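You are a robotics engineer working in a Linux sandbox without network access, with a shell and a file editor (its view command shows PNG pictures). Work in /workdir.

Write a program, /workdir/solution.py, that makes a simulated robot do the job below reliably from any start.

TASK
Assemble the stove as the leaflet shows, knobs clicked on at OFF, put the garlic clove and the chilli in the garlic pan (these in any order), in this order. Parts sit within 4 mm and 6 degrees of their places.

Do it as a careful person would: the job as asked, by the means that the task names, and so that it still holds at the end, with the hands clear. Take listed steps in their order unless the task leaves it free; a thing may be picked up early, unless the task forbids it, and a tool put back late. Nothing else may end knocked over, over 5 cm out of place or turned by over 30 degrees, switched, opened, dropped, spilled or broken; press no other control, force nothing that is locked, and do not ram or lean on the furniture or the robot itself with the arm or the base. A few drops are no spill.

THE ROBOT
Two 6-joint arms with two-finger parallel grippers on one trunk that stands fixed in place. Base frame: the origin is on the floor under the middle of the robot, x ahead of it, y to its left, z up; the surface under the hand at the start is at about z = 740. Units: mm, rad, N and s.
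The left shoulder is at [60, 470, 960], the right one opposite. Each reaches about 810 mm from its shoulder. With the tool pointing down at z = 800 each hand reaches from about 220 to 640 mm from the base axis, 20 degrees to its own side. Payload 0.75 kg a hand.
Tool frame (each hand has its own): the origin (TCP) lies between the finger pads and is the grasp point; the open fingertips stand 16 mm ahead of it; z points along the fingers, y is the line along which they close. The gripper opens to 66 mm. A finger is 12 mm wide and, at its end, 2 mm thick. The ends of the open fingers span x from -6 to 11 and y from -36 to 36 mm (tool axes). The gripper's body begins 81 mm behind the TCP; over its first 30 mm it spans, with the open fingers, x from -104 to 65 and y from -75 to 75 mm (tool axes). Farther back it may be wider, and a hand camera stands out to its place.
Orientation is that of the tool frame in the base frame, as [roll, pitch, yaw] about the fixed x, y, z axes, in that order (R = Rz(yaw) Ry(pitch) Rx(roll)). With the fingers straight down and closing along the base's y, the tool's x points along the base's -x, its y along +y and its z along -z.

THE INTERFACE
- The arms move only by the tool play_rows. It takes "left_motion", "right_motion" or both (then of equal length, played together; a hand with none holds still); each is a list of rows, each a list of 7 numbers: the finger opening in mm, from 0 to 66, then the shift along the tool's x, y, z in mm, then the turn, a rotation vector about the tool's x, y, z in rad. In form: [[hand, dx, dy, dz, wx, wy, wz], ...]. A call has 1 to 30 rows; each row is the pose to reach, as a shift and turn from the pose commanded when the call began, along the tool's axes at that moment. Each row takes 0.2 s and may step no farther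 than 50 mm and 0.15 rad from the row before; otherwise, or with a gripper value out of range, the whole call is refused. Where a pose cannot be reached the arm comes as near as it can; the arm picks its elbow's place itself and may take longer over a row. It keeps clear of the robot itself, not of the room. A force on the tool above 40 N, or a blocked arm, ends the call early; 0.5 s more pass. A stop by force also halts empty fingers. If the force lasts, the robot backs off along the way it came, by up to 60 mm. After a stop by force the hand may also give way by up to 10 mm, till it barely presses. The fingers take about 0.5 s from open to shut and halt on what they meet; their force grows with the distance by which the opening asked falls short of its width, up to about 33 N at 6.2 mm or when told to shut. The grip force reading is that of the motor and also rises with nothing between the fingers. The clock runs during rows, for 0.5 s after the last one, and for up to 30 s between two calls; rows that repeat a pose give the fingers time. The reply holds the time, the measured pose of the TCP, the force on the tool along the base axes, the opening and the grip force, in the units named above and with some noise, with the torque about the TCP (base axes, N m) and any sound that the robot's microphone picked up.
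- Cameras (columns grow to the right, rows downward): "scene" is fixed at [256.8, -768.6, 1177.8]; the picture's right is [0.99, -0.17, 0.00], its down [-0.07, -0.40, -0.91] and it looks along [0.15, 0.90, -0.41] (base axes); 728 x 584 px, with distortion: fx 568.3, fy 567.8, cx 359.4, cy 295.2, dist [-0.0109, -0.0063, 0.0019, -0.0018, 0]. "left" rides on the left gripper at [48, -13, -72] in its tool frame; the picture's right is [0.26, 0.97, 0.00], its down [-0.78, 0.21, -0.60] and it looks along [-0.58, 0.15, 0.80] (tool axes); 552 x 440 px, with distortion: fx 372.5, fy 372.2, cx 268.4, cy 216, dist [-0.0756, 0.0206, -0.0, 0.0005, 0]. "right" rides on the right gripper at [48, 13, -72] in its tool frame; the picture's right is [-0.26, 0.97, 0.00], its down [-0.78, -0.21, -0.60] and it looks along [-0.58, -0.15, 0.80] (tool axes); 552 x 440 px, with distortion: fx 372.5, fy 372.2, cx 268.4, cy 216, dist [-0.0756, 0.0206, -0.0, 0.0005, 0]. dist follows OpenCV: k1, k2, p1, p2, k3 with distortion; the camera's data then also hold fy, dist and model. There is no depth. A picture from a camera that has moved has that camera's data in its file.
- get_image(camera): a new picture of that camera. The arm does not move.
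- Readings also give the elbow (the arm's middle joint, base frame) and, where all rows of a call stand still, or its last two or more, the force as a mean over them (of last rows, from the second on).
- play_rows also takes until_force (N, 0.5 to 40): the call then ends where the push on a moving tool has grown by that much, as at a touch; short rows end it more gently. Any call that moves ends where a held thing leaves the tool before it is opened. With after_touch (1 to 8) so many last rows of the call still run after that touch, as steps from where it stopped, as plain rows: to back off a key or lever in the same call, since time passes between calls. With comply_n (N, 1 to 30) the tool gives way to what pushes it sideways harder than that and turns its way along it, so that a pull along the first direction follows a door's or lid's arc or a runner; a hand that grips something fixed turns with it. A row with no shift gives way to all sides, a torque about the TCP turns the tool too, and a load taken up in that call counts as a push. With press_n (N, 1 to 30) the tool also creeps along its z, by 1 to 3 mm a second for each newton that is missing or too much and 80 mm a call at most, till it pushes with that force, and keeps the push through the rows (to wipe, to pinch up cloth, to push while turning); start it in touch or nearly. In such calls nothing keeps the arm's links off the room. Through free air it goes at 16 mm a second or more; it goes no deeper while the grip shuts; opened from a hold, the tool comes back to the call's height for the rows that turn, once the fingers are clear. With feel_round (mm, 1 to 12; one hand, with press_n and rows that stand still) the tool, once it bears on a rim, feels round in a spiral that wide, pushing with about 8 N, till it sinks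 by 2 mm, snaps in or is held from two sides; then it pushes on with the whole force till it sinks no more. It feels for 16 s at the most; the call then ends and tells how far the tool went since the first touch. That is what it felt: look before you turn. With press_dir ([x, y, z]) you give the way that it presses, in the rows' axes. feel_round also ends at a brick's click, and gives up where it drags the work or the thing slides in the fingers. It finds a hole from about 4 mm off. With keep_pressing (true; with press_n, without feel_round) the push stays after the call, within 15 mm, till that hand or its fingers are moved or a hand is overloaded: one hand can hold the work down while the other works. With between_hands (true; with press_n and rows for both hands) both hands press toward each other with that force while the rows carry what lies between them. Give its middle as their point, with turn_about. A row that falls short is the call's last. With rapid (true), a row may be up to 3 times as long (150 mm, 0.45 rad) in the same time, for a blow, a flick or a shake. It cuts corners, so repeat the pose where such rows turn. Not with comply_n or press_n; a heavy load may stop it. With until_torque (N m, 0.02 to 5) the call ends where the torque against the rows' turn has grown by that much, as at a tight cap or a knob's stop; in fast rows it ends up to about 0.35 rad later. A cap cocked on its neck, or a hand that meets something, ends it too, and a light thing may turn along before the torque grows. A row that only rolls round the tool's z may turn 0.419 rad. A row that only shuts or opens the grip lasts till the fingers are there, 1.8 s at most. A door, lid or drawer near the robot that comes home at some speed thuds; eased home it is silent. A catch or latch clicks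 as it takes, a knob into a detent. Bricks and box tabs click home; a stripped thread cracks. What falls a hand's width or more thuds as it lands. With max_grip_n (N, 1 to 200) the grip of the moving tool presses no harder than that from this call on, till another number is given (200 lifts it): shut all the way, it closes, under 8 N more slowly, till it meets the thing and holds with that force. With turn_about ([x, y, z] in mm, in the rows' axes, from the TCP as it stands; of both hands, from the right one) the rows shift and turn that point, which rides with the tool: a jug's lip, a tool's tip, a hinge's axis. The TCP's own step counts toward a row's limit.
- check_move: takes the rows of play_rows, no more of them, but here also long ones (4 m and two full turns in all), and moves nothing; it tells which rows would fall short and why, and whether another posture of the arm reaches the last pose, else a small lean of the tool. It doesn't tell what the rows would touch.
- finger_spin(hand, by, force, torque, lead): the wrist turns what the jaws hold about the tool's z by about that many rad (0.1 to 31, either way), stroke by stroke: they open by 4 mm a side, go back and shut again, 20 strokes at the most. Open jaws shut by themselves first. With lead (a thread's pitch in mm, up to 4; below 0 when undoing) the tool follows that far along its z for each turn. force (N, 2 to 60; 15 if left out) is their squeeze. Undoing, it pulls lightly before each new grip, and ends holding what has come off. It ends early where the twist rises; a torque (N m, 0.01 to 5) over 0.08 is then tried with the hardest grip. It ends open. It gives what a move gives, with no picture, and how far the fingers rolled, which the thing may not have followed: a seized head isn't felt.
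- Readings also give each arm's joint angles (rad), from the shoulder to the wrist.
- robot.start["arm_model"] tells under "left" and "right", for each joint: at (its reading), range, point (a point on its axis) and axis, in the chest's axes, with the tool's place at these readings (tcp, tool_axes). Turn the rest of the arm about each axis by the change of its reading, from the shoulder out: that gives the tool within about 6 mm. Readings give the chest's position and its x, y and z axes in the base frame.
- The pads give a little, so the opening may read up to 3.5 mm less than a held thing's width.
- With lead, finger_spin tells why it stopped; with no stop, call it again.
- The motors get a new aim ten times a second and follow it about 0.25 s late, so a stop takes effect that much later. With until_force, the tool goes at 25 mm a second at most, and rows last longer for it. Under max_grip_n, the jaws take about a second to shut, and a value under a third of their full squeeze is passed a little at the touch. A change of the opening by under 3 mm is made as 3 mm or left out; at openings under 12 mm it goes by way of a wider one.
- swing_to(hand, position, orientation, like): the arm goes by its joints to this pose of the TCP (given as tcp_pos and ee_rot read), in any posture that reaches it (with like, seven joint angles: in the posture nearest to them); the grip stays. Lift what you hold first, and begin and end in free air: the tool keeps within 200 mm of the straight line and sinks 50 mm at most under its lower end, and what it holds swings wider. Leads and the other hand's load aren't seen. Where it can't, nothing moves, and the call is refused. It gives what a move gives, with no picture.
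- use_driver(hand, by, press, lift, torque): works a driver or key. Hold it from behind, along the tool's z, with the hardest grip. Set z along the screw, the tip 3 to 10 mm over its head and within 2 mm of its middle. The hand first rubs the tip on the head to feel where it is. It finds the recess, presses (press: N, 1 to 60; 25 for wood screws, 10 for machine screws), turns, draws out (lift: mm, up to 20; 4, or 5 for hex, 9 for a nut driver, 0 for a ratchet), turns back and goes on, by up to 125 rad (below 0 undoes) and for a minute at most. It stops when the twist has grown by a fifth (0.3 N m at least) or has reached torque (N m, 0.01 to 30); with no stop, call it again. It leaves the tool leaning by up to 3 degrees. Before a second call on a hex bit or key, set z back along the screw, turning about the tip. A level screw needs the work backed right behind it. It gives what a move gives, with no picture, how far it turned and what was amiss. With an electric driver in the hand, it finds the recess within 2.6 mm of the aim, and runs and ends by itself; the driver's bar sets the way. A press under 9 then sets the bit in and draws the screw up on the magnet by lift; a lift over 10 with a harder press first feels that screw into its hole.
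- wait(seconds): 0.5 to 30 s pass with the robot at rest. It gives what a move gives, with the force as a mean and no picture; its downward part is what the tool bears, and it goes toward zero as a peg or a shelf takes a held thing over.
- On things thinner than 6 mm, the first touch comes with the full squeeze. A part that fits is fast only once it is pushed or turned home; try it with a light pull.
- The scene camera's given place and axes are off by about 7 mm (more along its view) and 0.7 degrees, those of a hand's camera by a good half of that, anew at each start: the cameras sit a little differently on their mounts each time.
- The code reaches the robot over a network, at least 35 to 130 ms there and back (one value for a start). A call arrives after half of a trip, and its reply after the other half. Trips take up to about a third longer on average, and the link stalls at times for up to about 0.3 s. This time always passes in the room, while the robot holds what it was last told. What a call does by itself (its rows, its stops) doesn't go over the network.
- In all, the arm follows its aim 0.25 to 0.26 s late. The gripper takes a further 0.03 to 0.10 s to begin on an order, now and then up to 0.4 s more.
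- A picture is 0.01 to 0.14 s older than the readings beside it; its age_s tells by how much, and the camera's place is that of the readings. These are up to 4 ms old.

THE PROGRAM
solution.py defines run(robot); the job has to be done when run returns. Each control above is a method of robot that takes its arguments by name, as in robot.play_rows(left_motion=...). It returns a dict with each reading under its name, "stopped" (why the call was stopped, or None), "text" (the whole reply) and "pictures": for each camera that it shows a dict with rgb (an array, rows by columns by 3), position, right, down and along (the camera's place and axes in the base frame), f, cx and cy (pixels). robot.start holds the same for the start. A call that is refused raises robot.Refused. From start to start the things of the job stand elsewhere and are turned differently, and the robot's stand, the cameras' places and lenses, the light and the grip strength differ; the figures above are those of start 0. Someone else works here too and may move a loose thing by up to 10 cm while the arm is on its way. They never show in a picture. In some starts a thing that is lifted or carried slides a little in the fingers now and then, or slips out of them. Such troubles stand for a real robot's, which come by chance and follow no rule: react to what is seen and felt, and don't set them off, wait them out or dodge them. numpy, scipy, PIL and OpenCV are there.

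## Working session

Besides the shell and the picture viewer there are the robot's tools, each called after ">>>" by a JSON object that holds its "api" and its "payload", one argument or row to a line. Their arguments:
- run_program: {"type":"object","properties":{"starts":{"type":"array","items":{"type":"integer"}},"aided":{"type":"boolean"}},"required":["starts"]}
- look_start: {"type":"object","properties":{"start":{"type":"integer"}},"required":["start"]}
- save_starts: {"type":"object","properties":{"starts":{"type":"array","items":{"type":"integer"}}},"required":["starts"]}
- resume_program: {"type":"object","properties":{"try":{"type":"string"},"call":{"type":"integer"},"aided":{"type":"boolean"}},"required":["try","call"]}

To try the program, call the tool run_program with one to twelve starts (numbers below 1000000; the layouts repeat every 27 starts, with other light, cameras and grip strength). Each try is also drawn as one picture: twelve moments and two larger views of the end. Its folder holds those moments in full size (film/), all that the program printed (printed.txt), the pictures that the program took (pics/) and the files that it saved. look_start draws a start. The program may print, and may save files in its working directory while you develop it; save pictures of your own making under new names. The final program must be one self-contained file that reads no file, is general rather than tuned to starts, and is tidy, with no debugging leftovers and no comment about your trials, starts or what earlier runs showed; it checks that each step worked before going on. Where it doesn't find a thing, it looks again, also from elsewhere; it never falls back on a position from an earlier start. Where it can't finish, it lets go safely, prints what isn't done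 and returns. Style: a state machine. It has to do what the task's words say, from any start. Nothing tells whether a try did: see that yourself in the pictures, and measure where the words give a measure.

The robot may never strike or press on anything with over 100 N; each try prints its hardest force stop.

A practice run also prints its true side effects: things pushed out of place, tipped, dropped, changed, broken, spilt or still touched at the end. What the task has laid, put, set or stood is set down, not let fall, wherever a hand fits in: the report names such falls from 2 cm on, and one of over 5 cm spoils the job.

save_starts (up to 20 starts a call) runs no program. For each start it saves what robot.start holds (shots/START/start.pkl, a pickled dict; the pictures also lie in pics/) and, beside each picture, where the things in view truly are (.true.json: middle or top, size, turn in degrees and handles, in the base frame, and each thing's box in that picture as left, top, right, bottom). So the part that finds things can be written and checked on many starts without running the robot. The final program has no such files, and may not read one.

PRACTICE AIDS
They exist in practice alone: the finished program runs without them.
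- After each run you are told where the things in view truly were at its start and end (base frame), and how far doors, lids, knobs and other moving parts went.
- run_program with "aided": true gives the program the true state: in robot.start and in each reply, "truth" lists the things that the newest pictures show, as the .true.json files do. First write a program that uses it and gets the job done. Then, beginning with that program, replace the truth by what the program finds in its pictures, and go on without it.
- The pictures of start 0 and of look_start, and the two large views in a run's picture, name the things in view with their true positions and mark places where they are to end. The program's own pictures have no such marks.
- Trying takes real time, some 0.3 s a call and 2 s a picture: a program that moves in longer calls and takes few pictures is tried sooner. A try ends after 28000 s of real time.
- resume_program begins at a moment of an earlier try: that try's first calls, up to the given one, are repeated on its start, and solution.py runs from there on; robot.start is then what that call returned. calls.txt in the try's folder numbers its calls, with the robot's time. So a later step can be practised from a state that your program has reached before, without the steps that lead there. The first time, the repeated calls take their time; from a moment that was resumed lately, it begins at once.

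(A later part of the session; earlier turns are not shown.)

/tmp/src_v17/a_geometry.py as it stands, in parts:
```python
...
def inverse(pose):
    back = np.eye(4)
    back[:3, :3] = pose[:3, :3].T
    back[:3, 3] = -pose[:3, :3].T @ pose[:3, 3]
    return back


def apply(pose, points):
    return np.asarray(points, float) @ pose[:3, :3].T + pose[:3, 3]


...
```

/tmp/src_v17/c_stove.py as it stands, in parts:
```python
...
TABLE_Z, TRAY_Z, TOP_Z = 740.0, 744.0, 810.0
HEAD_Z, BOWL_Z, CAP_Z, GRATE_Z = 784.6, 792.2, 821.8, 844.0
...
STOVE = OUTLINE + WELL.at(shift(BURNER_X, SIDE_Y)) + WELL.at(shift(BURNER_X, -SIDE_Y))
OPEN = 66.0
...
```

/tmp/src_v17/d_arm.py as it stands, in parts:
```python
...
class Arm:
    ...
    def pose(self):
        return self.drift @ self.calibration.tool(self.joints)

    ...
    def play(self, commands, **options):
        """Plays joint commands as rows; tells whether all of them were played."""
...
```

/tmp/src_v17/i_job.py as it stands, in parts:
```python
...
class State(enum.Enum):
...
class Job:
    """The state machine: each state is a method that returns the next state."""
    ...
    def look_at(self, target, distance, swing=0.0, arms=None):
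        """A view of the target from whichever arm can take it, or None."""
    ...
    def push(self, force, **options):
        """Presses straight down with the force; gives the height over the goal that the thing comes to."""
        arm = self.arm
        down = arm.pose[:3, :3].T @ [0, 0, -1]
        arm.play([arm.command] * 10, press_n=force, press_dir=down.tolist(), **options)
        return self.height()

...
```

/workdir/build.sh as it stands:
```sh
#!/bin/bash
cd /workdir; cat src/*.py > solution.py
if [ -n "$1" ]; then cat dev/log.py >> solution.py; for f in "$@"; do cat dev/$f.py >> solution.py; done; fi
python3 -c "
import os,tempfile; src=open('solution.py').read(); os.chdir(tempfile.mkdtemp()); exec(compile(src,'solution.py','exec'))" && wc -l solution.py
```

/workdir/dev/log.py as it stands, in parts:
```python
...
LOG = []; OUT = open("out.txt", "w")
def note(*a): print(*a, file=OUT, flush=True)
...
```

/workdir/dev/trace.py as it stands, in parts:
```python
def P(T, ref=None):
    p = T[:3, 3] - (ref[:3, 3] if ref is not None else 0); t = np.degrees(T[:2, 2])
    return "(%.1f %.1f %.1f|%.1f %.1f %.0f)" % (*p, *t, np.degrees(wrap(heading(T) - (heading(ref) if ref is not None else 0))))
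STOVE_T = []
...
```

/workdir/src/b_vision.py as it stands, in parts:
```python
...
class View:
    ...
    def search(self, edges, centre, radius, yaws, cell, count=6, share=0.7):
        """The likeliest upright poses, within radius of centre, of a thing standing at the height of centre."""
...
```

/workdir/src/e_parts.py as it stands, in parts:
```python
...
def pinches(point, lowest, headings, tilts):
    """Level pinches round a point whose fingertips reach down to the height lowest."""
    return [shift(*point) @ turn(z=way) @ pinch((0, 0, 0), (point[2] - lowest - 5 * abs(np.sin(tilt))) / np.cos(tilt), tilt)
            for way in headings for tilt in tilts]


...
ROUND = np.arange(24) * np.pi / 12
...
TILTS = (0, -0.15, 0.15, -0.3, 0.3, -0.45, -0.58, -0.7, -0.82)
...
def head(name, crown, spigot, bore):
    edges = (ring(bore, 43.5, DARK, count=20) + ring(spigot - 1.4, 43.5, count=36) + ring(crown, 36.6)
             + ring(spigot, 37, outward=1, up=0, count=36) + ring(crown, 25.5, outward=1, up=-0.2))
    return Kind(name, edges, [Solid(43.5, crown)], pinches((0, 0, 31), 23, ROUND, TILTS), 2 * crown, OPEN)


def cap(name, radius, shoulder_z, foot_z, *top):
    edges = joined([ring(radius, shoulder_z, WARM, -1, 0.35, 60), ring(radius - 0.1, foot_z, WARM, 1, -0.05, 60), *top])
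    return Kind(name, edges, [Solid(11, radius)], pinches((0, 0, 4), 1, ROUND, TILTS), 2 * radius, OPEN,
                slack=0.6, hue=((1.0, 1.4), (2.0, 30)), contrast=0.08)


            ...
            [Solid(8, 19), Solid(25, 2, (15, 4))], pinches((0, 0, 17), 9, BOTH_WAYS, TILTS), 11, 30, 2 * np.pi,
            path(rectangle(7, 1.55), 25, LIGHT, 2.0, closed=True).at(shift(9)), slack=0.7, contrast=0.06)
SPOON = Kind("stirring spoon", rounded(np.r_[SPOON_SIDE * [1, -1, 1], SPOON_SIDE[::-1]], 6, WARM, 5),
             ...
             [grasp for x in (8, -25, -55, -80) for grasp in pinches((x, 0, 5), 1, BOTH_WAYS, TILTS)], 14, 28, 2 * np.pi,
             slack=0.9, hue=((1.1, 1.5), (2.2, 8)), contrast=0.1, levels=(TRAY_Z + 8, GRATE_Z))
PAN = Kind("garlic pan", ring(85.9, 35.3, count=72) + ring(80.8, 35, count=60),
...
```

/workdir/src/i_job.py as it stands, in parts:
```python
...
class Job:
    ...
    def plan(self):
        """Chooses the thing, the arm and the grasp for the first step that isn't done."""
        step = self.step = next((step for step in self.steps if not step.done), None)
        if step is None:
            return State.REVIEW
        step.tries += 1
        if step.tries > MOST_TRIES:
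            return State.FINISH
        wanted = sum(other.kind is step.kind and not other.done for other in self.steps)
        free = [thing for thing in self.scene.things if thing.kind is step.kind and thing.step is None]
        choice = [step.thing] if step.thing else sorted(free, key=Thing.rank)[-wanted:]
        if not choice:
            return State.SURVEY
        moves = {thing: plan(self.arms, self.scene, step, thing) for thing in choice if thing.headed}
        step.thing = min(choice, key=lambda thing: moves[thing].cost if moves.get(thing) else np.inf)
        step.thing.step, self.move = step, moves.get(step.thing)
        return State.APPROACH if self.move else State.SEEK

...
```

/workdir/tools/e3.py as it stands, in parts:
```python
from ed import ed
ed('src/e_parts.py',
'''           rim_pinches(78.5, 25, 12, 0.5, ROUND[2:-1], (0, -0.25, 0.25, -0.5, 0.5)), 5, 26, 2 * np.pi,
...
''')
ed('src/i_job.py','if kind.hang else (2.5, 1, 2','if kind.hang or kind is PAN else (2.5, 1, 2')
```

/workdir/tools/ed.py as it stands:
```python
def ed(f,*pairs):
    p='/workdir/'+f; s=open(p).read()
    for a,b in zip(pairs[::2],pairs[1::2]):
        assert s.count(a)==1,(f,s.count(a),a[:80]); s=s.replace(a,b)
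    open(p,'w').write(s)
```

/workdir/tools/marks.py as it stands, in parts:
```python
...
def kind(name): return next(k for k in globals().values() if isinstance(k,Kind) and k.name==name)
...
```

```bash
cd /workdir/tools; python - <<'E'
from ed import ed
ed('src/e_parts.py',"pinches((0, 0, 31), 23, ROUND, TILTS), 2 * crown, OPEN)","pinches((0, 0, 31), 23, ROUND, TILTS), 2 * crown, OPEN,\n                force=8.0)",
"slack=0.6, hue=((1.0, 1.4), (2.0, 30)), contrast=0.08)","slack=0.6, hue=((1.0, 1.4), (2.0, 30)), contrast=0.08, force=6.0)",
"slack=0.7, contrast=0.06)","slack=0.7, contrast=0.06,\n            force=10.0)",
"contrast=0.1, levels=(TRAY_Z + 8, GRATE_Z))","contrast=0.1, force=18.0, levels=(TRAY_Z + 8, GRATE_Z))")
ed('src/i_job.py',"arm.play([arm.command] * 10, press_n=force, press_dir=down.tolist(), **options)","arm.play([arm.command] * 10, press_n=force, press_dir=down.tolist(), max_grip_n=200, **options)")
E
cat > ../dev/stats.py <<'E'
def truths(kind):
    return [(apply(inverse(STOVE_T[0]), t.get("centre", t.get("top"))), t) for t in ROBOT.truth or [] if t["name"] == kind.name]
_seek = Job.seek
def seek(self):
    step = self.step; lost = step.thing; others = [t.pose[:3, 3] for t in self.scene.things if t.kind is step.kind and t is not lost]
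    ts = [(p, t) for p, t in truths(step.kind) if all(np.linalg.norm((p - o)[:2]) > 12 for o in others)]
    for p, t in ts[:1]:
        note("LOST", step.kind.name, P(lost.pose), "truly", p, "tilt", t.get("tilt"), "yaw", t["yaw"])
        if not getattr(step, "shot", 0) == step.tries - 1 or step.tries == 1:
            for swing in (0, 1.0):
                if self.look_at(p, 230, swing): LOG.append(dict(t="fallen", n=ROBOT.n, kind=step.kind.name, p=p, truth=t))
        step.shot = step.tries
    r = _seek(self)
    step.seeks = getattr(step, "seeks", 0) + 1
    if step.thing is None or step.seeks > 2: note("SKIP", step.name); step.done = True
    return r
Job.seek = seek
Job.review = lambda self: State.FINISH
E
cd ..; ./build.sh trace stats
```

```text
1732 solution.py
```

>>> {"api": "run_program", "payload": {
  "starts": [1,2,3,5,6,7,8,9,10,11],
  "aided": true
}}

```text
start 1: the program ran to its end; ended at 560 s after 282 calls; force stops 2, the hardest at 40 N; side effects: none; picture: runs/018_start1/film.png
truly, at the start (base frame, mm): table stove body middle [411.0, 182.0, 780.0], turned -94.0 degrees; drip bowl middle [630.0, -175.0, 757.0], turned -90.0 degrees; large burner head middle [333.0, -130.0, 766.0], turned -90.0 degrees; large burner cap middle [435.0, -292.0, 749.0], turned -90.0 degrees; pan support middle [610.0, 584.0, 761.0], turned -90.0 degrees; drip bowl middle [458.0, -175.0, 757.0], turned -90.0 degrees; small burner head middle [670.0, -295.0, 766.0], turned -90.0 degrees; small burner cap middle [333.0, -210.0, 749.0], turned -90.0 degrees; pan support middle [402.0, 583.0, 761.0], turned -90.0 degrees; stirring spoon middle [581.0, -358.0, 757.0], turned -90.0 degrees; garlic pan middle [706.0, 193.0, 770.0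], turned -90.0 degrees; stove knob middle [333.0, -285.0, 756.0], turned -65.0 degrees; stove knob middle [333.0, -350.0, 756.0], turned -130.0 degrees; garlic clove middle [506.0, -295.0, 753.0], turned -20.0 degrees; pan top [705.0, 257.0, 744.0], turned -90.0 degrees; chilli middle [591.0, -294.0, 752.0], turned 5.0 degrees
truly, at the end (base frame, mm): table stove body middle [414.0, 188.0, 780.0], turned -93.0 degrees; drip bowl middle [441.0, 56.0, 805.0], turned 4.0 degrees; large burner head middle [333.0, -130.0, 766.0], turned -90.0 degrees; large burner cap middle [435.0, -292.0, 749.0], turned -90.0 degrees; pan support middle [610.0, 584.0, 761.0], turned -90.0 degrees; drip bowl middle [456.0, 317.0, 805.0], turned 56.0 degrees; small burner head middle [670.0, -295.0, 766.0], turned -90.0 degrees; small burner cap middle [333.0, -210.0, 749.0], turned -90.0 degrees; pan support middle [402.0, 583.0, 761.0], turned -90.0 degrees; stirring spoon middle [580.0, -358.0, 757.0], turned -90.0 degrees; garlic pan middle [706.0, 193.0, 770.0], turned -90.0 degrees; stove knob middle [333.0, -285.0, 756.0], turned -65.0 degrees; stove knob middle [333.0, -350.0, 756.0], turned -130.0 degrees; garlic clove middle [506.0, -295.0, 753.0], turned -20.0 degrees; pan top [705.0, 257.0, 744.0], turned -90.0 degrees; chilli middle [591.0, -294.0, 752.0], turned 5.0 degrees
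Not done: drip bowl in the small well; large burner head on its jet; small burner head on its jet; large burner cap on its head; small burner cap on its head; pan support over the large burner; pan support over the small burner; knob on the large burner's spindle; knob on the small burner's spindle; spoon in its rest; pan on the small burner; garlic clove in the pan; chilli in the pan

start 2: the program ran to its end; ended at 1311 s after 678 calls; force stops 1, the hardest at 49 N; side effects: none; picture: runs/018_start2/film.png
truly, at the start (base frame, mm): table stove body middle [367.0, 240.0, 780.0], turned -90.0 degrees; drip bowl middle [580.0, -125.0, 757.0], turned -90.0 degrees; large burner head middle [283.0, -80.0, 766.0], turned -90.0 degrees; large burner cap middle [385.0, -242.0, 749.0], turned -90.0 degrees; pan support middle [564.0, 619.0, 761.0], turned -94.0 degrees; drip bowl middle [408.0, -125.0, 757.0], turned -90.0 degrees; small burner head middle [620.0, -245.0, 766.0], turned -90.0 degrees; small burner cap middle [283.0, -160.0, 749.0], turned -90.0 degrees; pan support middle [357.0, 632.0, 761.0], turned -94.0 degrees; stirring spoon middle [531.0, -308.0, 757.0], turned -90.0 degrees; garlic pan middle [662.0, 205.0, 770.0], turned -91.0 degrees; stove knob middle [283.0, -235.0, 756.0], turned -65.0 degrees; stove knob middle [283.0, -300.0, 756.0], turned -130.0 degrees; garlic clove middle [456.0, -245.0, 753.0], turned -20.0 degrees; pan top [663.0, 269.0, 744.0], turned -91.0 degrees; chilli middle [541.0, -244.0, 752.0], turned 5.0 degrees
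truly, at the end (base frame, mm): table stove body middle [367.0, 240.0, 780.0], turned -90.0 degrees; drip bowl middle [403.0, 99.0, 811.0], turned -21.0 degrees; large burner head middle [403.0, 370.0, 807.0], turned -30.0 degrees; large burner cap middle [402.0, 370.0, 827.0], turned -15.0 degrees; pan support middle [402.0, 107.0, 831.0], turned 178.0 degrees; drip bowl middle [402.0, 372.0, 805.0], turned 12.0 degrees; small burner head middle [401.0, 110.0, 807.0], turned -59.0 degrees; small burner cap middle [401.0, 109.0, 827.0], turned 163.0 degrees; pan support middle [402.0, 370.0, 827.0], turned -90.0 degrees; stirring spoon middle [367.0, 239.0, 816.0], turned -90.0 degrees; garlic pan middle [365.0, 60.0, 877.0], turned -127.0 degrees; stove knob middle [264.0, 371.0, 823.0], turned -90.0 degrees; stove knob middle [262.0, 111.0, 823.0], turned -90.0 degrees; garlic clove middle [420.0, 126.0, 861.0], turned -38.0 degrees; pan top [404.0, 111.0, 852.0], turned -127.0 degrees; chilli middle [388.0, 95.0, 859.0], turned -41.0 degrees
All done.

start 3: the program ran to its end; ended at 1376 s after 705 calls; force stops 1, the hardest at 48 N; side effects: none; picture: runs/018_start3/film.png
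truly, at the start (base frame, mm): table stove body middle [397.0, 248.0, 780.0], turned -94.0 degrees; drip bowl middle [584.0, -139.0, 757.0], turned -94.0 degrees; large burner head middle [291.0, -74.0, 766.0], turned -94.0 degrees; large burner cap middle [382.0, -243.0, 749.0], turned -94.0 degrees; pan support middle [551.0, 636.0, 761.0], turned -89.0 degrees; drip bowl middle [413.0, -128.0, 757.0], turned -94.0 degrees; small burner head middle [616.0, -262.0, 766.0], turned -94.0 degrees; small burner cap middle [286.0, -154.0, 749.0], turned -94.0 degrees; pan support middle [343.0, 633.0, 761.0], turned -89.0 degrees; stirring spoon middle [522.0, -319.0, 757.0], turned -94.0 degrees; garlic pan middle [660.0, 176.0, 770.0], turned -90.0 degrees; stove knob middle [281.0, -229.0, 756.0], turned -69.0 degrees; stove knob middle [276.0, -294.0, 756.0], turned -134.0 degrees; garlic clove middle [452.0, -250.0, 753.0], turned -24.0 degrees; pan top [660.0, 240.0, 744.0], turned -90.0 degrees; chilli middle [537.0, -255.0, 752.0], turned 1.0 degrees
truly, at the end (base frame, mm): table stove body middle [397.0, 251.0, 780.0], turned -94.0 degrees; drip bowl middle [421.0, 118.0, 805.0], turned -1.0 degrees; large burner head middle [309.0, -14.0, 771.0], turned 14.0 degrees; large burner cap middle [442.0, 376.0, 811.0], turned 26.0 degrees; pan support middle [424.0, 117.0, 827.0], turned -94.0 degrees; drip bowl middle [440.0, 380.0, 805.0], turned 25.0 degrees; small burner head middle [423.0, 119.0, 807.0], turned -21.0 degrees; small burner cap middle [423.0, 119.0, 827.0], turned 175.0 degrees; pan support middle [441.0, 377.0, 827.0], turned -94.0 degrees; stirring spoon middle [398.0, 248.0, 816.0], turned -94.0 degrees; garlic pan middle [384.0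, 65.0, 874.0], turned -129.0 degrees; stove knob middle [302.0, 387.0, 823.0], turned -94.0 degrees; stove knob middle [284.0, 128.0, 823.0], turned -94.0 degrees; garlic clove middle [409.0, 102.0, 857.0], turned -44.0 degrees; pan top [423.0, 115.0, 848.0], turned -129.0 degrees; chilli middle [443.0, 130.0, 856.0], turned -47.0 degrees
All done.

start 5: the program ran to its end; ended at 1349 s after 719 calls; force stops 0; side effects: none; picture: runs/018_start5/film.png
truly, at the start (base frame, mm): table stove body middle [450.0, 289.0, 780.0], turned -87.0 degrees; drip bowl middle [630.0, -75.0, 757.0], turned -90.0 degrees; large burner head middle [333.0, -30.0, 766.0], turned -90.0 degrees; large burner cap middle [435.0, -192.0, 749.0], turned -90.0 degrees; pan support middle [606.0, 682.0, 761.0], turned -90.0 degrees; drip bowl middle [458.0, -75.0, 757.0], turned -90.0 degrees; small burner head middle [670.0, -195.0, 766.0], turned -90.0 degrees; small burner cap middle [333.0, -110.0, 749.0], turned -90.0 degrees; pan support middle [398.0, 682.0, 761.0], turned -90.0 degrees; stirring spoon middle [581.0, -258.0, 757.0], turned -90.0 degrees; garlic pan middle [707.0, 223.0, 770.0], turned -90.0 degrees; stove knob middle [333.0, -185.0, 756.0], turned -65.0 degrees; stove knob middle [333.0, -250.0, 756.0], turned -130.0 degrees; garlic clove middle [506.0, -195.0, 753.0], turned -20.0 degrees; pan top [708.0, 287.0, 744.0], turned -90.0 degrees; chilli middle [591.0, -194.0, 752.0], turned 5.0 degrees
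truly, at the end (base frame, mm): table stove body middle [450.0, 289.0, 780.0], turned -87.0 degrees; drip bowl middle [491.0, 163.0, 805.0], turned -32.0 degrees; large burner head middle [478.0, 421.0, 807.0], turned -31.0 degrees; large burner cap middle [478.0, 421.0, 827.0], turned 166.0 degrees; pan support middle [492.0, 161.0, 827.0], turned -87.0 degrees; drip bowl middle [478.0, 422.0, 805.0], turned 5.0 degrees; small burner head middle [491.0, 161.0, 807.0], turned -30.0 degrees; small burner cap middle [492.0, 161.0, 827.0], turned -45.0 degrees; pan support middle [478.0, 421.0, 827.0], turned -87.0 degrees; stirring spoon middle [451.0, 290.0, 816.0], turned -87.0 degrees; garlic pan middle [459.0, 105.0, 874.0], turned -121.0 degrees; stove knob middle [339.0, 414.0, 823.0], turned -87.0 degrees; stove knob middle [352.0, 155.0, 823.0], turned -87.0 degrees; garlic clove middle [501.0, 182.0, 857.0], turned -20.0 degrees; pan top [491.0, 160.0, 848.0], turned -121.0 degrees; chilli middle [479.0, 145.0, 856.0], turned -40.0 degrees
All done.

start 6: the program ran to its end; ended at 1381 s after 722 calls; force stops 1, the hardest at 50 N; side effects: none; picture: runs/018_start6/film.png
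truly, at the start (base frame, mm): table stove body middle [385.0, 251.0, 780.0], turned -89.0 degrees; drip bowl middle [580.0, -125.0, 757.0], turned -90.0 degrees; large burner head middle [283.0, -80.0, 766.0], turned -90.0 degrees; large burner cap middle [385.0, -242.0, 749.0], turned -90.0 degrees; pan support middle [553.0, 615.0, 761.0], turned 88.0 degrees; drip bowl middle [408.0, -125.0, 757.0], turned -90.0 degrees; small burner head middle [620.0, -245.0, 766.0], turned -90.0 degrees; small burner cap middle [283.0, -160.0, 749.0], turned -90.0 degrees; pan support middle [351.0, 630.0, 761.0], turned -90.0 degrees; stirring spoon middle [531.0, -308.0, 757.0], turned -90.0 degrees; garlic pan middle [659.0, 187.0, 770.0], turned -93.0 degrees; stove knob middle [283.0, -235.0, 756.0], turned -65.0 degrees; stove knob middle [283.0, -300.0, 756.0], turned -130.0 degrees; garlic clove middle [456.0, -245.0, 753.0], turned -20.0 degrees; pan top [662.0, 251.0, 744.0], turned -93.0 degrees; chilli middle [541.0, -243.0, 752.0], turned 5.0 degrees
truly, at the end (base frame, mm): table stove body middle [385.0, 251.0, 780.0], turned -89.0 degrees; drip bowl middle [420.0, 114.0, 810.0], turned -48.0 degrees; large burner head middle [419.0, 381.0, 807.0], turned -17.0 degrees; large burner cap middle [420.0, 381.0, 827.0], turned -15.0 degrees; pan support middle [422.0, 121.0, 827.0], turned 1.0 degrees; drip bowl middle [420.0, 380.0, 805.0], turned 14.0 degrees; small burner head middle [422.0, 122.0, 807.0], turned -16.0 degrees; small burner cap middle [422.0, 123.0, 827.0], turned 164.0 degrees; pan support middle [419.0, 381.0, 827.0], turned -89.0 degrees; stirring spoon middle [385.0, 251.0, 816.0], turned -89.0 degrees; garlic pan middle [387.0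, 71.0, 874.0], turned -125.0 degrees; stove knob middle [280.0, 380.0, 823.0], turned -90.0 degrees; stove knob middle [283.0, 120.0, 823.0], turned -90.0 degrees; garlic clove middle [409.0, 107.0, 857.0], turned -36.0 degrees; pan top [424.0, 123.0, 848.0], turned -125.0 degrees; chilli middle [440.0, 137.0, 856.0], turned -43.0 degrees
All done.

start 7: the program ran to its end; ended at 1186 s after 610 calls; force stops 0; side effects: none; picture: runs/018_start7/film.png
truly, at the start (base frame, mm): table stove body middle [411.0, 294.0, 780.0], turned -95.0 degrees; drip bowl middle [631.0, -91.0, 757.0], turned -94.0 degrees; large burner head middle [338.0, -25.0, 766.0], turned -94.0 degrees; large burner cap middle [428.0, -194.0, 749.0], turned -94.0 degrees; pan support middle [609.0, 678.0, 761.0], turned -91.0 degrees; drip bowl middle [459.0, -79.0, 757.0], turned -94.0 degrees; small burner head middle [662.0, -214.0, 766.0], turned -94.0 degrees; small burner cap middle [332.0, -105.0, 749.0], turned -94.0 degrees; pan support middle [401.0, 681.0, 761.0], turned -91.0 degrees; stirring spoon middle [568.0, -270.0, 757.0], turned -94.0 degrees; garlic pan middle [714.0, 210.0, 770.0], turned -89.0 degrees; stove knob middle [327.0, -180.0, 756.0], turned -69.0 degrees; stove knob middle [322.0, -244.0, 756.0], turned -134.0 degrees; garlic clove middle [498.0, -202.0, 753.0], turned -24.0 degrees; pan top [713.0, 274.0, 744.0], turned -89.0 degrees; chilli middle [583.0, -207.0, 752.0], turned 1.0 degrees
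truly, at the end (base frame, mm): table stove body middle [411.0, 294.0, 780.0], turned -95.0 degrees; drip bowl middle [456.0, 419.0, 805.0], turned 45.0 degrees; large burner cap middle [458.0, 421.0, 827.0], turned -154.0 degrees; pan support middle [436.0, 161.0, 827.0], turned -95.0 degrees; drip bowl middle [435.0, 161.0, 805.0], turned -125.0 degrees; pan support middle [457.0, 421.0, 827.0], turned -95.0 degrees; stirring spoon middle [412.0, 294.0, 816.0], turned -94.0 degrees; garlic pan middle [397.0, 113.0, 874.0], turned -130.0 degrees; stove knob middle [318.0, 433.0, 823.0], turned -95.0 degrees; stove knob middle [297.0, 174.0, 823.0], turned -95.0 degrees; garlic clove middle [423.0, 182.0, 857.0], turned -149.0 degrees; pan top [438.0, 163.0, 848.0], turned -130.0 degrees; chilli middle [444.0, 141.0, 856.0], turned -154.0 degrees; dishcloth middle [414.0, -503.0, 753.0], its own corners [[555.0, -470.0, 741.0], [494.0, -615.0, 741.0], [298.0, -498.0, 741.0], [350.0, -342.0, 741.0]], 41% lying open; grate tray middle [505.0, 679.0, 746.0], turned -91.0 degrees; burner parts tray middle [502.0, -147.0, 746.0], turned -94.0 degrees
All done.

start 8: the program ran to its end; ended at 1314 s after 708 calls; force stops 0; side effects: none; picture: runs/018_start8/film.png
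truly, at the start (base frame, mm): table stove body middle [415.0, 281.0, 780.0], turned -88.0 degrees; drip bowl middle [631.0, -79.0, 757.0], turned -91.0 degrees; large burner head middle [335.0, -28.0, 766.0], turned -91.0 degrees; large burner cap middle [434.0, -192.0, 749.0], turned -91.0 degrees; pan support middle [608.0, 659.0, 761.0], turned -91.0 degrees; drip bowl middle [459.0, -75.0, 757.0], turned -91.0 degrees; small burner head middle [669.0, -199.0, 766.0], turned -91.0 degrees; small burner cap middle [333.0, -108.0, 749.0], turned -91.0 degrees; pan support middle [400.0, 662.0, 761.0], turned -91.0 degrees; stirring spoon middle [578.0, -261.0, 757.0], turned -91.0 degrees; garlic pan middle [706.0, 204.0, 770.0], turned -89.0 degrees; stove knob middle [332.0, -183.0, 756.0], turned -66.0 degrees; stove knob middle [331.0, -248.0, 756.0], turned -131.0 degrees; garlic clove middle [504.0, -196.0, 753.0], turned -21.0 degrees; pan top [705.0, 268.0, 744.0], turned -89.0 degrees; chilli middle [589.0, -196.0, 752.0], turned 4.0 degrees
truly, at the end (base frame, mm): table stove body middle [417.0, 282.0, 780.0], turned -88.0 degrees; drip bowl middle [455.0, 152.0, 805.0], turned -19.0 degrees; pan support middle [456.0, 153.0, 827.0], turned 2.0 degrees; drip bowl middle [447.0, 415.0, 805.0], turned -3.0 degrees; small burner head middle [458.0, 153.0, 807.0], turned -28.0 degrees; pan support middle [449.0, 413.0, 827.0], turned -88.0 degrees; stirring spoon middle [417.0, 280.0, 816.0], turned -88.0 degrees; garlic pan middle [423.0, 102.0, 874.0], turned -123.0 degrees; stove knob middle [318.0, 148.0, 823.0], turned -90.0 degrees; garlic clove middle [442.0, 138.0, 857.0], turned -37.0 degrees; pan top [458.0, 156.0, 848.0], turned -123.0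 degrees; chilli middle [467.0, 174.0, 856.0], turned -27.0 degrees; dishcloth middle [414.0, -503.0, 753.0], its own corners [[555.0, -469.0, 741.0], [495.0, -614.0, 741.0], [299.0, -498.0, 741.0], [350.0, -342.0, 741.0]], 41% lying open; grate tray middle [504.0, 661.0, 746.0], turned -91.0 degrees; burner parts tray middle [505.0, -141.0, 746.0], turned -91.0 degrees
All done.

start 9: the program ran to its end; ended at 1283 s after 693 calls; force stops 0; side effects: none; picture: runs/018_start9/film.png
truly, at the start (base frame, mm): table stove body middle [443.0, 282.0, 780.0], turned -86.0 degrees; drip bowl middle [627.0, -76.0, 757.0], turned -89.0 degrees; large burner head middle [330.0, -33.0, 766.0], turned -89.0 degrees; large burner cap middle [433.0, -194.0, 749.0], turned -89.0 degrees; pan support middle [604.0, 684.0, 761.0], turned -88.0 degrees; drip bowl middle [455.0, -77.0, 757.0], turned -89.0 degrees; small burner head middle [669.0, -195.0, 766.0], turned -89.0 degrees; small burner cap middle [331.0, -113.0, 749.0], turned -89.0 degrees; pan support middle [396.0, 675.0, 761.0], turned -88.0 degrees; stirring spoon middle [580.0, -259.0, 757.0], turned -89.0 degrees; garlic pan middle [710.0, 226.0, 770.0], turned -90.0 degrees; stove knob middle [331.0, -188.0, 756.0], turned -64.0 degrees; stove knob middle [332.0, -253.0, 756.0], turned -129.0 degrees; garlic clove middle [504.0, -197.0, 753.0], turned -19.0 degrees; pan top [710.0, 290.0, 744.0], turned -90.0 degrees; chilli middle [589.0, -195.0, 752.0], turned 6.0 degrees
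truly, at the end (base frame, mm): table stove body middle [445.0, 284.0, 780.0], turned -85.0 degrees; drip bowl middle [489.0, 155.0, 805.0], turned -18.0 degrees; large burner head middle [469.0, 416.0, 807.0], turned -105.0 degrees; large burner cap middle [469.0, 415.0, 827.0], turned 135.0 degrees; pan support middle [487.0, 155.0, 829.0], turned -85.0 degrees; drip bowl middle [468.0, 415.0, 805.0], turned 1.0 degrees; small burner head middle [490.0, 157.0, 807.0], turned -29.0 degrees; small burner cap middle [489.0, 156.0, 827.0], turned -46.0 degrees; pan support middle [469.0, 412.0, 830.0], turned -86.0 degrees; stirring spoon middle [444.0, 281.0, 816.0], turned -85.0 degrees; garlic pan middle [454.0, 101.0, 878.0], turned -124.0 degrees; stove knob middle [330.0, 405.0, 823.0], turned -86.0 degrees; stove knob middle [352.0, 145.0, 823.0], turned -86.0 degrees; garlic clove middle [500.0, 174.0, 859.0], turned -20.0 degrees; pan top [489.0, 154.0, 850.0], turned -124.0 degrees; chilli middle [475.0, 139.0, 858.0], turned -36.0 degrees
All done.

start 10: the program ran to its end; ended at 1879 s after 987 calls; force stops 1, the hardest at 40 N; side effects: none; picture: runs/018_start10/film.png
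truly, at the start (base frame, mm): table stove body middle [408.0, 325.0, 780.0], turned -91.0 degrees; drip bowl middle [580.0, -25.0, 757.0], turned -90.0 degrees; large burner head middle [283.0, 20.0, 766.0], turned -90.0 degrees; large burner cap middle [385.0, -142.0, 749.0], turned -90.0 degrees; pan support middle [552.0, 701.0, 761.0], turned -91.0 degrees; drip bowl middle [408.0, -25.0, 757.0], turned -90.0 degrees; small burner head middle [620.0, -145.0, 766.0], turned -90.0 degrees; small burner cap middle [283.0, -60.0, 749.0], turned -90.0 degrees; pan support middle [344.0, 705.0, 761.0], turned -91.0 degrees; stirring spoon middle [531.0, -208.0, 757.0], turned -90.0 degrees; garlic pan middle [665.0, 241.0, 770.0], turned -89.0 degrees; stove knob middle [283.0, -135.0, 756.0], turned -65.0 degrees; stove knob middle [283.0, -200.0, 756.0], turned -130.0 degrees; garlic clove middle [456.0, -145.0, 753.0], turned -20.0 degrees; pan top [664.0, 305.0, 744.0], turned -89.0 degrees; chilli middle [541.0, -144.0, 752.0], turned 5.0 degrees
truly, at the end (base frame, mm): table stove body middle [406.0, 325.0, 780.0], turned -91.0 degrees; drip bowl middle [444.0, 187.0, 810.0], turned 28.0 degrees; large burner head middle [442.0, 455.0, 807.0], turned -58.0 degrees; large burner cap middle [443.0, 455.0, 827.0], turned -47.0 degrees; pan support middle [440.0, 194.0, 827.0], turned -91.0 degrees; drip bowl middle [442.0, 456.0, 805.0], turned 14.0 degrees; small burner head middle [440.0, 195.0, 807.0], turned -59.0 degrees; small burner cap middle [440.0, 195.0, 827.0], turned -120.0 degrees; pan support middle [443.0, 454.0, 827.0], turned 179.0 degrees; stirring spoon middle [409.0, 325.0, 816.0], turned -91.0 degrees; garlic pan middle [407.0,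 143.0, 874.0], turned -123.0 degrees; stove knob middle [300.0, 196.0, 823.0], turned -90.0 degrees; stove knob middle [303.0, 456.0, 823.0], turned -90.0 degrees; garlic clove middle [436.0, 216.0, 857.0], turned -162.0 degrees; pan top [441.0, 197.0, 848.0], turned -123.0 degrees; chilli middle [436.0, 174.0, 856.0], turned 165.0 degrees
All done.

start 11: the program ran to its end; ended at 1123 s after 612 calls; force stops 1, the hardest at 43 N; side effects: none; picture: runs/018_start11/film.png
truly, at the start (base frame, mm): table stove body middle [429.0, 275.0, 780.0], turned -91.0 degrees; drip bowl middle [630.0, -75.0, 757.0], turned -90.0 degrees; large burner head middle [333.0, -30.0, 766.0], turned -90.0 degrees; large burner cap middle [435.0, -192.0, 749.0], turned -90.0 degrees; pan support middle [611.0, 653.0, 761.0], turned -92.0 degrees; drip bowl middle [458.0, -75.0, 757.0], turned -90.0 degrees; small burner head middle [670.0, -195.0, 766.0], turned -90.0 degrees; small burner cap middle [333.0, -110.0, 749.0], turned -90.0 degrees; pan support middle [403.0, 662.0, 761.0], turned -92.0 degrees; stirring spoon middle [581.0, -258.0, 757.0], turned -90.0 degrees; garlic pan middle [708.0, 214.0, 770.0], turned -91.0 degrees; stove knob middle [333.0, -185.0, 756.0], turned -65.0 degrees; stove knob middle [333.0, -250.0, 756.0], turned -130.0 degrees; garlic clove middle [506.0, -195.0, 753.0], turned -20.0 degrees; pan top [709.0, 278.0, 744.0], turned -91.0 degrees; chilli middle [591.0, -193.0, 752.0], turned 5.0 degrees
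truly, at the end (base frame, mm): table stove body middle [429.0, 275.0, 780.0], turned -91.0 degrees; drip bowl middle [460.0, 146.0, 805.0], turned -28.0 degrees; pan support middle [463.0, 144.0, 827.0], turned -91.0 degrees; drip bowl middle [464.0, 407.0, 805.0], turned 13.0 degrees; small burner head middle [462.0, 145.0, 807.0], turned -31.0 degrees; small burner cap middle [462.0, 145.0, 827.0], turned -62.0 degrees; pan support middle [465.0, 406.0, 827.0], turned -91.0 degrees; stirring spoon middle [430.0, 275.0, 816.0], turned -90.0 degrees; garlic pan middle [426.0, 93.0, 874.0], turned -126.0 degrees; stove knob middle [326.0, 407.0, 823.0], turned -91.0 degrees; stove knob middle [323.0, 147.0, 823.0], turned -91.0 degrees; garlic clove middle [476.0, 164.0, 857.0], turned -25.0 degrees; pan top [464.0, 145.0, 848.0], turned -126.0 degrees; chilli middle [448.0, 129.0, 856.0], turned -44.0 degrees; dishcloth middle [414.0, -503.0, 753.0], its own corners [[555.0, -469.0, 741.0], [495.0, -614.0, 741.0], [299.0, -498.0, 741.0], [350.0, -342.0, 741.0]], 41% lying open; grate tray middle [507.0, 657.0, 746.0], turned -92.0 degrees
All done.
```

```bash
cd /workdir/tools; cat > ev.py <<'E'
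"""Non-routine events of a run: ev.py 18 [starts]"""
import sys,glob,re
n=int(sys.argv[1]); only=[int(a) for a in sys.argv[2:]]
for d in sorted(glob.glob(f'/workdir/runs/{n:03d}_start*'),key=lambda d:int(d.split('start')[1])):
    st=int(d.split('start')[1])
    if only and st not in only: continue
    print('==',st); last=''; shown=''
    for l in open(d+'/out.txt'):
        l=l.rstrip()
        m=re.search(r'PLAN (.*) try (\d+) (\w+) cost (\S+) tilt (\d+)',l)
        if m: last='[%s t%s %s %s]'%(m.group(1).replace('burner ','').replace('drip ','')[:26],m.group(2),m.group(3)[0],m.group(5)); continue
        if re.search(r'STOP|LOST|SKIP|FAILED|SEEK|RECOVER|TRY_AG|MISSED|NONE|blocked|Trace|Error|out of|push 10|REVIEW|-> State|RIGHT|FALL|STOVE|heard: th',l) and 'State.REVIEW' not in l and 'EXC' not in l:
            l=re.sub(r'the commanded pose is now the measured one|stopped |play_rows |State\.','',l).strip()
            print(' ',last if last!=shown else '   ',l[:150]); shown=last
E
python ev.py 18
```

```text
== 1
  [bowl in the small well t1 r 47] #160 track d[0. 0. 0.] NONE 0.51 (39.0 -130.8 792.2|0.0 0.0 89) T(37 -137 813|10 4)
      CHECK FAILED CENTRE 3.89
      CHECK FAILED CENTRE 1.63
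      CHECK FAILED CENTRE 1.65
      #200 STOP ['in row 2 (left hand): the force on the tool passed its limit at 40 N (the readings are from after the stop); ']
      CHECK FAILED CENTRE 1.69
      CHECK FAILED CENTRE 1.53
      CHECK FAILED CENTRE 1.15
      CHECK FAILED CENTRE 1.31
      CHECK FAILED CENTRE 1.38
      CHECK FAILED CENTRE 1.32
      #275 STOP ['in row 2 (left hand): the force on the tool passed its limit at 40 N (the readings are from after the stop); ']
      CHECK FAILED CENTRE 3.16
== 2
  [bowl in the small well t1 r 47] CHECK FAILED CENTRE 5.89
      CHECK FAILED CENTRE 4.92
      CHECK FAILED CENTRE 4.93
      CHECK FAILED CENTRE 4.89
      CHECK FAILED CENTRE 1.04
  [small head on its jet t1 r 26] #276 push 10: (2.4 4.4 -1.0|-2.5 -4.1 1) [5.5, 10.6, 9.3]
  [small cap on its head t1 r 26] #349 push 10: (0.2 0.2 0.8|-1.5 -3.5 1) [-4.2, -1.4, 9.5]
  [knob on the large burner's t2 l 0] #456 STOP ['in row 3 (left hand): the force on the tool passed its limit at 49 N (the readings are from after the stop); ']
  [spoon in its rest t2 l 9] CHECK FAILED PLAN 1.56
== 3
  [bowl in the large well t2 l 44] #123 blocked [0.7 7.4 0.2] [-3.7 11.   5.2]
      #124 TRY_AGAIN CARRY (36.9 144.7 808.5|1.1 -15.7 123)
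      #124 RECOVER CARRY (36.9 144.7 808.5|1.1 -15.7 123)
  [bowl in the small well t1 r 47] CHECK FAILED CENTRE 5.79
      CHECK FAILED CENTRE 5.91
      CHECK FAILED CENTRE 5.89
      CHECK FAILED CENTRE 4.75
  [large head on its jet t1 l 8] #233 STOP ['in row 9 (left hand): the held thing left the tool; ']
      #233 blocked [-117.2 -449.4    7.5] [-4.6  7.6 -1.4]
      #234 RECOVER SEEK (-80.9 -322.5 841.4|-0.5 -0.7 -2)
      LOST large burner head (-80.9 -322.5 841.4|-0.5 -0.7 -2) truly [ -69.5 -267.5  771. ] tilt 116 yaw 14.0
      #242 SEEK PLAN None
      SKIP large burner head on its jet
  [small head on its jet t1 r 33] #270 STOP ['the right tool went since the first touch: [-0.7, 0.3, -22.0]', 'in row 10 (right hand): it sank and bears again, or is held from two side
      #270 push 10: (0.9 3.5 2.3|-0.5 -1.3 0) [-2.5, -3.9, 0.9]
  [large cap on its head t2 l 0] #319 track d[ 0.2 -0.9 -0.2] NONE 0.48 (35.3 129.9 821.8|0.0 0.0 120) T(36 130 811|0 30)
      #321 track d[ 0.2 -0.6 -0.3] NONE 0.40 (35.3 129.9 821.8|0.0 0.0 120) T(36 130 811|0 30)
      #323 track d[ 0.3 -0.9  0.1] NONE 0.43 (35.3 129.9 821.8|0.0 0.0 120) T(36 130 811|0 30)
      #326 track d[ 0.1 -0.7 -0.1] NONE 0.33 (35.3 129.9 821.8|0.0 0.0 120) T(36 130 811|0 30)
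      CHECK FAILED SEEK 0.11
      LOST large burner cap (35.3 129.9 821.8|0.0 0.0 120) truly [ 36.  129.8 811. ] tilt 0 yaw 26.0
      #331 SEEK PLAN None
      SKIP large burner cap on its head
  [small cap on its head t1 r 33] #366 STOP ['the right tool went since the first touch: [0.3, 2.5, -4.0]', 'in row 10 (right hand): it sank and bears again, or is held from two sides;
      #366 push 10: (1.9 5.9 -3.1|-1.6 -2.5 -0) [-1.8, -2.8, 0.5]
  [knob on the large burner's t2 l 0] #467 STOP ['in row 2 (left hand): the force on the tool passed its limit at 48 N (the readings are from after the stop); ']
  [knob on the small burner's t1 r 33] #474 track d[0. 0. 0.] NONE 0.00 (-84.0 -547.7 744.3|-0.2 0.0 -40) T(-27 -513 756|0 -123)
      LOST stove knob (-84.0 -547.7 744.3|-0.2 0.0 -40) truly [ -27.3 -513.2  756. ] tilt 0 yaw -127.0
      #479 SEEK PLAN (-28.8 -512.0 744.5|-0.1 -0.2 -33)
  [pan on the small burner t1 l 30] CHECK FAILED PLAN 2.09
== 5
  [bowl in the large well t2 l 44] CHECK FAILED CENTRE 4.70
      CHECK FAILED CENTRE 4.36
      CHECK FAILED CENTRE 1.14
  [bowl in the small well t1 r 44] CHECK FAILED CENTRE 1.07
  [knob on the small burner's t2 l 0] #491 STOP ['the left tool went since the first touch: [-0.5, 0.7, -8.8]', 'heard: snap', 'in row 10 (left hand): it sank and bears again, or is held f
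      #491 push 10: (0.6 -0.3 -0.5|-1.0 1.3 -0) [-0.5, 0.5, 4.9]
  [pan on the small burner t1 l 30] CHECK FAILED PLAN 1.69
  [pan on the small burner t2 l 29] CHECK FAILED PLAN 2.23
  [chilli in the pan t1 r 17] #666 track d[0. 0. 0.] NONE 0.00 (115.3 -488.7 744.5|-0.0 -0.0 1) T(154 -454 752|0 3)
      LOST chilli (115.3 -488.7 744.5|-0.0 -0.0 1) truly [ 154.5 -453.7  752. ] tilt 0 yaw 6.0
      #671 SEEK PLAN (155.3 -454.2 744.3|-0.0 0.0 3)
== 6
  [bowl in the small well t1 r 44] #148 blocked [-7.5  1.6  3.1] [-9.6 -8.1  7. ]
      #149 TRY_AGAIN CARRY (26.3 -128.9 833.1|8.0 4.5 30)
      #149 RECOVER CARRY (26.3 -128.9 833.1|8.0 4.5 30)
  [small head on its jet t1 r 33] #223 push 10: (1.2 1.2 0.2|-2.5 -4.6 -1) [8.1, 13.8, 4.1]
  [pan support over the small t1 l 0] CHECK FAILED PLAN 1.05
  [pan support over the small t2 l 2] CHECK FAILED PLAN 1.05
  [knob on the large burner's t2 l 0] #470 STOP ['in row 2 (left hand): the force on the tool passed its limit at 50 N (the readings are from after the stop); ']
  [knob on the small burner's t2 l 0] #510 STOP ['the left tool went since the first touch: [-2.9, -0.2, -9.2]', 'in row 10 (left hand): it sank and bears again, or is held from two sides;
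      #510 push 10: (-1.8 -1.2 -0.1|-1.3 1.3 -0) [0.8, 1.2, 4.7]
  [pan on the small burner t1 l 30] #570 STOP ['in row 9 (left hand): the held thing left the tool; ']
      #570 blocked [197.5 128.  -38.4] [-0.7  1.2 -2.6]
      #571 RECOVER SEEK (273.6 -3.2 853.0|1.6 -4.8 -95)
      LOST garlic pan (273.6 -3.2 853.0|1.6 -4.8 -95) truly [265.1 -56.6 770. ] tilt 0 yaw -92.0
      #578 SEEK PLAN (265.9 7.2 740.9|-0.2 -0.5 -93)
  [pan on the small burner t2 l 31] CHECK FAILED PLAN 1.26
== 7
  [bowl in the large well t2 l 44] CHECK FAILED CENTRE 1.00
  [bowl in the small well t1 r 47] CHECK FAILED CENTRE 1.01
  [small cap on its head t1 l 17] #320 push 10: (0.2 0.5 0.9|-1.0 0.6 -0) [0.3, -1.6, 9.1]
== 8
  [bowl in the large well t2 l 44] #128 blocked [-0.3  6.7 -0.1] [-1.  12.3  5.3]
      #129 TRY_AGAIN CARRY (33.3 144.9 807.7|1.5 -17.0 89)
      #129 RECOVER CARRY (33.3 144.9 807.7|1.5 -17.0 89)
  [bowl in the small well t1 r 47] CHECK FAILED CENTRE 4.82
      CHECK FAILED CENTRE 4.69
  [small cap on its head t1 l 17] #364 STOP ['the left tool went since the first touch: [3.3, 1.0, -6.0]', 'in row 10 (left hand): it sank and bears again, or is held from two sides; '
      #364 push 10: (4.0 -0.3 3.0|-0.1 0.2 -0) [-1.8, 0.5, 3.2]
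  [pan support over the small t1 l 0] CHECK FAILED PLAN 1.05
  [knob on the small burner's t2 l 0] #536 STOP ['the left tool went since the first touch: [0.4, 4.5, -10.5]', 'heard: snap', 'in row 10 (left hand): it sank and bears again, or is held f
      #536 push 10: (3.0 0.5 -0.2|-0.1 2.1 -1) [-1.4, 0.2, 0.1]
== 9
  [bowl in the small well t1 r 44] CHECK FAILED CENTRE 4.88
      CHECK FAILED CENTRE 4.55
      CHECK FAILED CENTRE 4.60
      CHECK FAILED CENTRE 4.53
  [small head on its jet t2 l 0] CHECK FAILED PLAN 2.37
  [small head on its jet t3 l 1] #304 track d[0. 0. 0.] NONE 0.21 (40.1 -134.2 785.3|0.6 0.1 60) T(38 -128 807|0 -33)
      LOST small burner head (40.1 -134.2 785.3|0.6 0.1 60) truly [  38.2 -128.   807. ] tilt 0 yaw -29.0
      #309 SEEK PLAN None
      SKIP small burner head on its jet
  [large cap on its head t2 l 0] #341 STOP ['in row 5 (left hand): the held thing left the tool; ']
      #341 blocked [-1.1  2.4 -2.8] [-0.5 -0.3 -2.7]
      #342 RECOVER SEEK (-102.6 -192.4 827.1|0.3 -0.9 -135)
      LOST large burner cap (-102.6 -192.4 827.1|0.3 -0.9 -135) truly [-102.7 -193.3  815. ] tilt 0 yaw 135.0
      #349 SEEK PLAN (-105.9 -192.7 809.8|-0.1 -0.1 -0)
  [small cap on its head t1 l 26] #388 push 10: (3.6 0.7 3.2|-1.0 0.5 1) [5.4, -2.8, 5.6]
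  [knob on the large burner's t1 r 17] #445 track d[0. 0. 0.] NONE 0.00 (-147.4 -459.4 745.0|0.0 0.1 21) T(-148 -526 756|0 -133)
      LOST stove knob (-147.4 -459.4 745.0|0.0 0.1 21) truly [-128.8 -394.   757. ] tilt 0 yaw -68.0
      #450 SEEK PLAN (-130.8 -389.6 745.0|-0.0 -0.2 17)
  [knob on the small burner's t2 l 0] #538 STOP ['the left tool went since the first touch: [2.6, 1.1, -9.4]', 'in row 10 (left hand): it sank and bears again, or is held from two sides; '
      #538 push 10: (2.9 0.8 0.6|0.3 -0.2 -0) [0.8, -0.3, 1.0]
== 10
  [bowl in the small well t1 r 44] CHECK FAILED CENTRE 1.14
  [large head on its jet t1 l 0] #228 STOP ['in row 1 (left hand): the force on the tool passed its limit at 40 N (the readings are from after the stop); ']
  [small head on its jet t2 l 0] #272 STOP ['the left tool went since the first touch: [-0.6, -0.4, -19.1]', 'in row 10 (left hand): it sank and bears again, or is held from two sides
      #272 push 10: (0.8 -1.2 6.7|-0.7 0.3 -0) [-0.4, -0.3, 3.6]
      #273 TRY_AGAIN CARRY (35.1 -129.8 817.7|-0.1 0.0 60)
      #289 STOP ['the left tool went since the first touch: [-0.5, -1.5, -5.6]', 'in row 10 (left hand): it sank and bears again, or is held from two sides;
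      #289 push 10: (1.0 -4.1 6.4|-0.8 1.8 -0) [-0.7, -0.1, 2.4]
      #290 TRY_AGAIN CARRY (34.8 -130.1 817.0|-0.0 -0.2 60)
      #308 push 10: (0.2 -3.6 9.2|-1.1 0.8 -1) [2.1, -4.5, 10.1]
      #309 TRY_AGAIN CARRY (32.8 -128.7 822.7|1.0 -1.7 60)
  [small head on its jet t3 l 0] #338 push 10: (-0.1 -2.8 8.6|-0.5 0.3 0) [2.2, -1.1, 9.3]
      #339 TRY_AGAIN CARRY (35.0 -130.4 816.8|-0.2 0.0 90)
      #350 push 10: (-0.0 -2.4 10.7|-0.4 0.8 -0) [3.8, -4.3, 7.2]
      #351 TRY_AGAIN CARRY (34.1 -129.5 817.9|-0.8 -0.6 90)
      #364 push 10: (0.1 -1.8 11.4|-1.2 1.1 -0) [2.5, -3.6, 8.1]
      #365 TRY_AGAIN CARRY (34.7 -130.7 817.4|-0.2 -0.3 90)
  [small head on its jet t4 l 0] #393 push 10: (0.4 -1.8 10.0|-0.6 0.7 -0) [5.7, -5.1, 6.1]
      #394 TRY_AGAIN CARRY (33.9 -129.6 817.2|0.4 -0.1 105)
      #406 push 10: (0.3 -1.4 11.6|-0.3 0.8 -1) [2.3, -5.1, 8.0]
      #407 TRY_AGAIN CARRY (35.4 -129.5 816.8|-1.3 0.1 105)
      #422 push 10: (-0.1 -1.4 11.5|0.9 -0.6 -0) [3.5, -1.1, 9.0]
      #423 TRY_AGAIN CARRY (33.9 -130.1 817.7|-0.4 0.1 105)
  [small head on its jet t5 l 0] #453 push 10: (0.5 -1.6 10.2|-0.6 0.2 1) [3.7, -1.2, 8.2]
      #454 TRY_AGAIN CARRY (34.5 -130.5 817.7|0.2 -0.0 30)
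      #469 push 10: (-0.0 -1.2 10.8|-0.6 0.3 1) [1.9, -1.5, 8.3]
      #470 TRY_AGAIN CARRY (35.1 -129.7 817.1|-0.3 -0.2 30)
      #485 push 10: (-0.1 -0.8 10.6|-0.5 0.4 -0) [1.1, -1.7, 7.9]
      #486 TRY_AGAIN CARRY (33.9 -129.2 816.6|0.1 -0.3 30)
  [small head on its jet t6 l 0] #517 push 10: (0.5 -1.8 10.3|-0.3 0.5 -1) [4.0, -5.0, 7.9]
      #518 TRY_AGAIN CARRY (34.0 -129.7 817.5|0.5 -0.1 15)
      #530 push 10: (0.2 -1.3 11.0|1.0 1.0 0) [-2.5, -3.1, 10.9]
      #531 TRY_AGAIN CARRY (33.6 -129.5 817.9|-0.3 -0.2 15)
  [large cap on its head t1 l 33] #550 track d[0. 0. 0.] NONE 0.00 (-16.0 -468.6 744.0|-0.1 -0.1 -0) T(-8 -391 749|0 -93)
      LOST large burner cap (-16.0 -468.6 744.0|-0.1 -0.1 -0) truly [  -8.2 -391.2  749. ] tilt 0 yaw -94.0
      #556 SEEK PLAN (-9.0 -391.1 744.0|-0.0 0.2 0)
  [spoon in its rest t2 l 0] #800 PLAN -> SEEK pan on the small burner
      LOST garlic pan (256.2 -17.4 740.0|-0.1 -0.0 -18) truly [258.4 -79.5 770. ] tilt 0 yaw -89.0
      #805 SEEK PLAN (256.1 -18.9 739.7|0.0 0.5 -89)
  [pan on the small burner t2 l 32] CHECK FAILED PLAN 1.92
  [pan on the small burner t3 l 29] CHECK FAILED PLAN 1.33
  [pan on the small burner t4 l 29] CHECK FAILED PLAN 1.19
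== 11
  [bowl in the large well t2 l 44] #124 blocked [0.2 6.2 1.2] [-1.1 10.2  6.7]
      #125 TRY_AGAIN CARRY (34.7 144.0 807.6|0.4 -16.3 106)
      #125 RECOVER CARRY (34.7 144.0 807.6|0.4 -16.3 106)
  [bowl in the small well t1 r 44] CHECK FAILED CENTRE 1.08
  [knob on the large burner's t2 l 0] #418 STOP ['the left tool went since the first touch: [-1.9, 0.3, -9.2]', 'heard: snap', 'in row 10 (left hand): it sank and bears again, or is held f
      #418 push 10: (0.6 0.0 -1.1|-2.7 0.4 -0) [-0.9, -0.7, 3.3]
      #419 STOP ['in row 4 (left hand): the force on the tool passed its limit at 43 N (the readings are from after the stop); ']
  [knob on the small burner's t2 l 0] #462 STOP ['the left tool went since the first touch: [-1.3, 1.3, -9.6]', 'heard: snap', 'in row 10 (left hand): it sank and bears again, or is held f
      #462 push 10: (0.2 0.2 -1.7|-0.7 0.7 -0) [-1.1, 1.0, 0.4]
```

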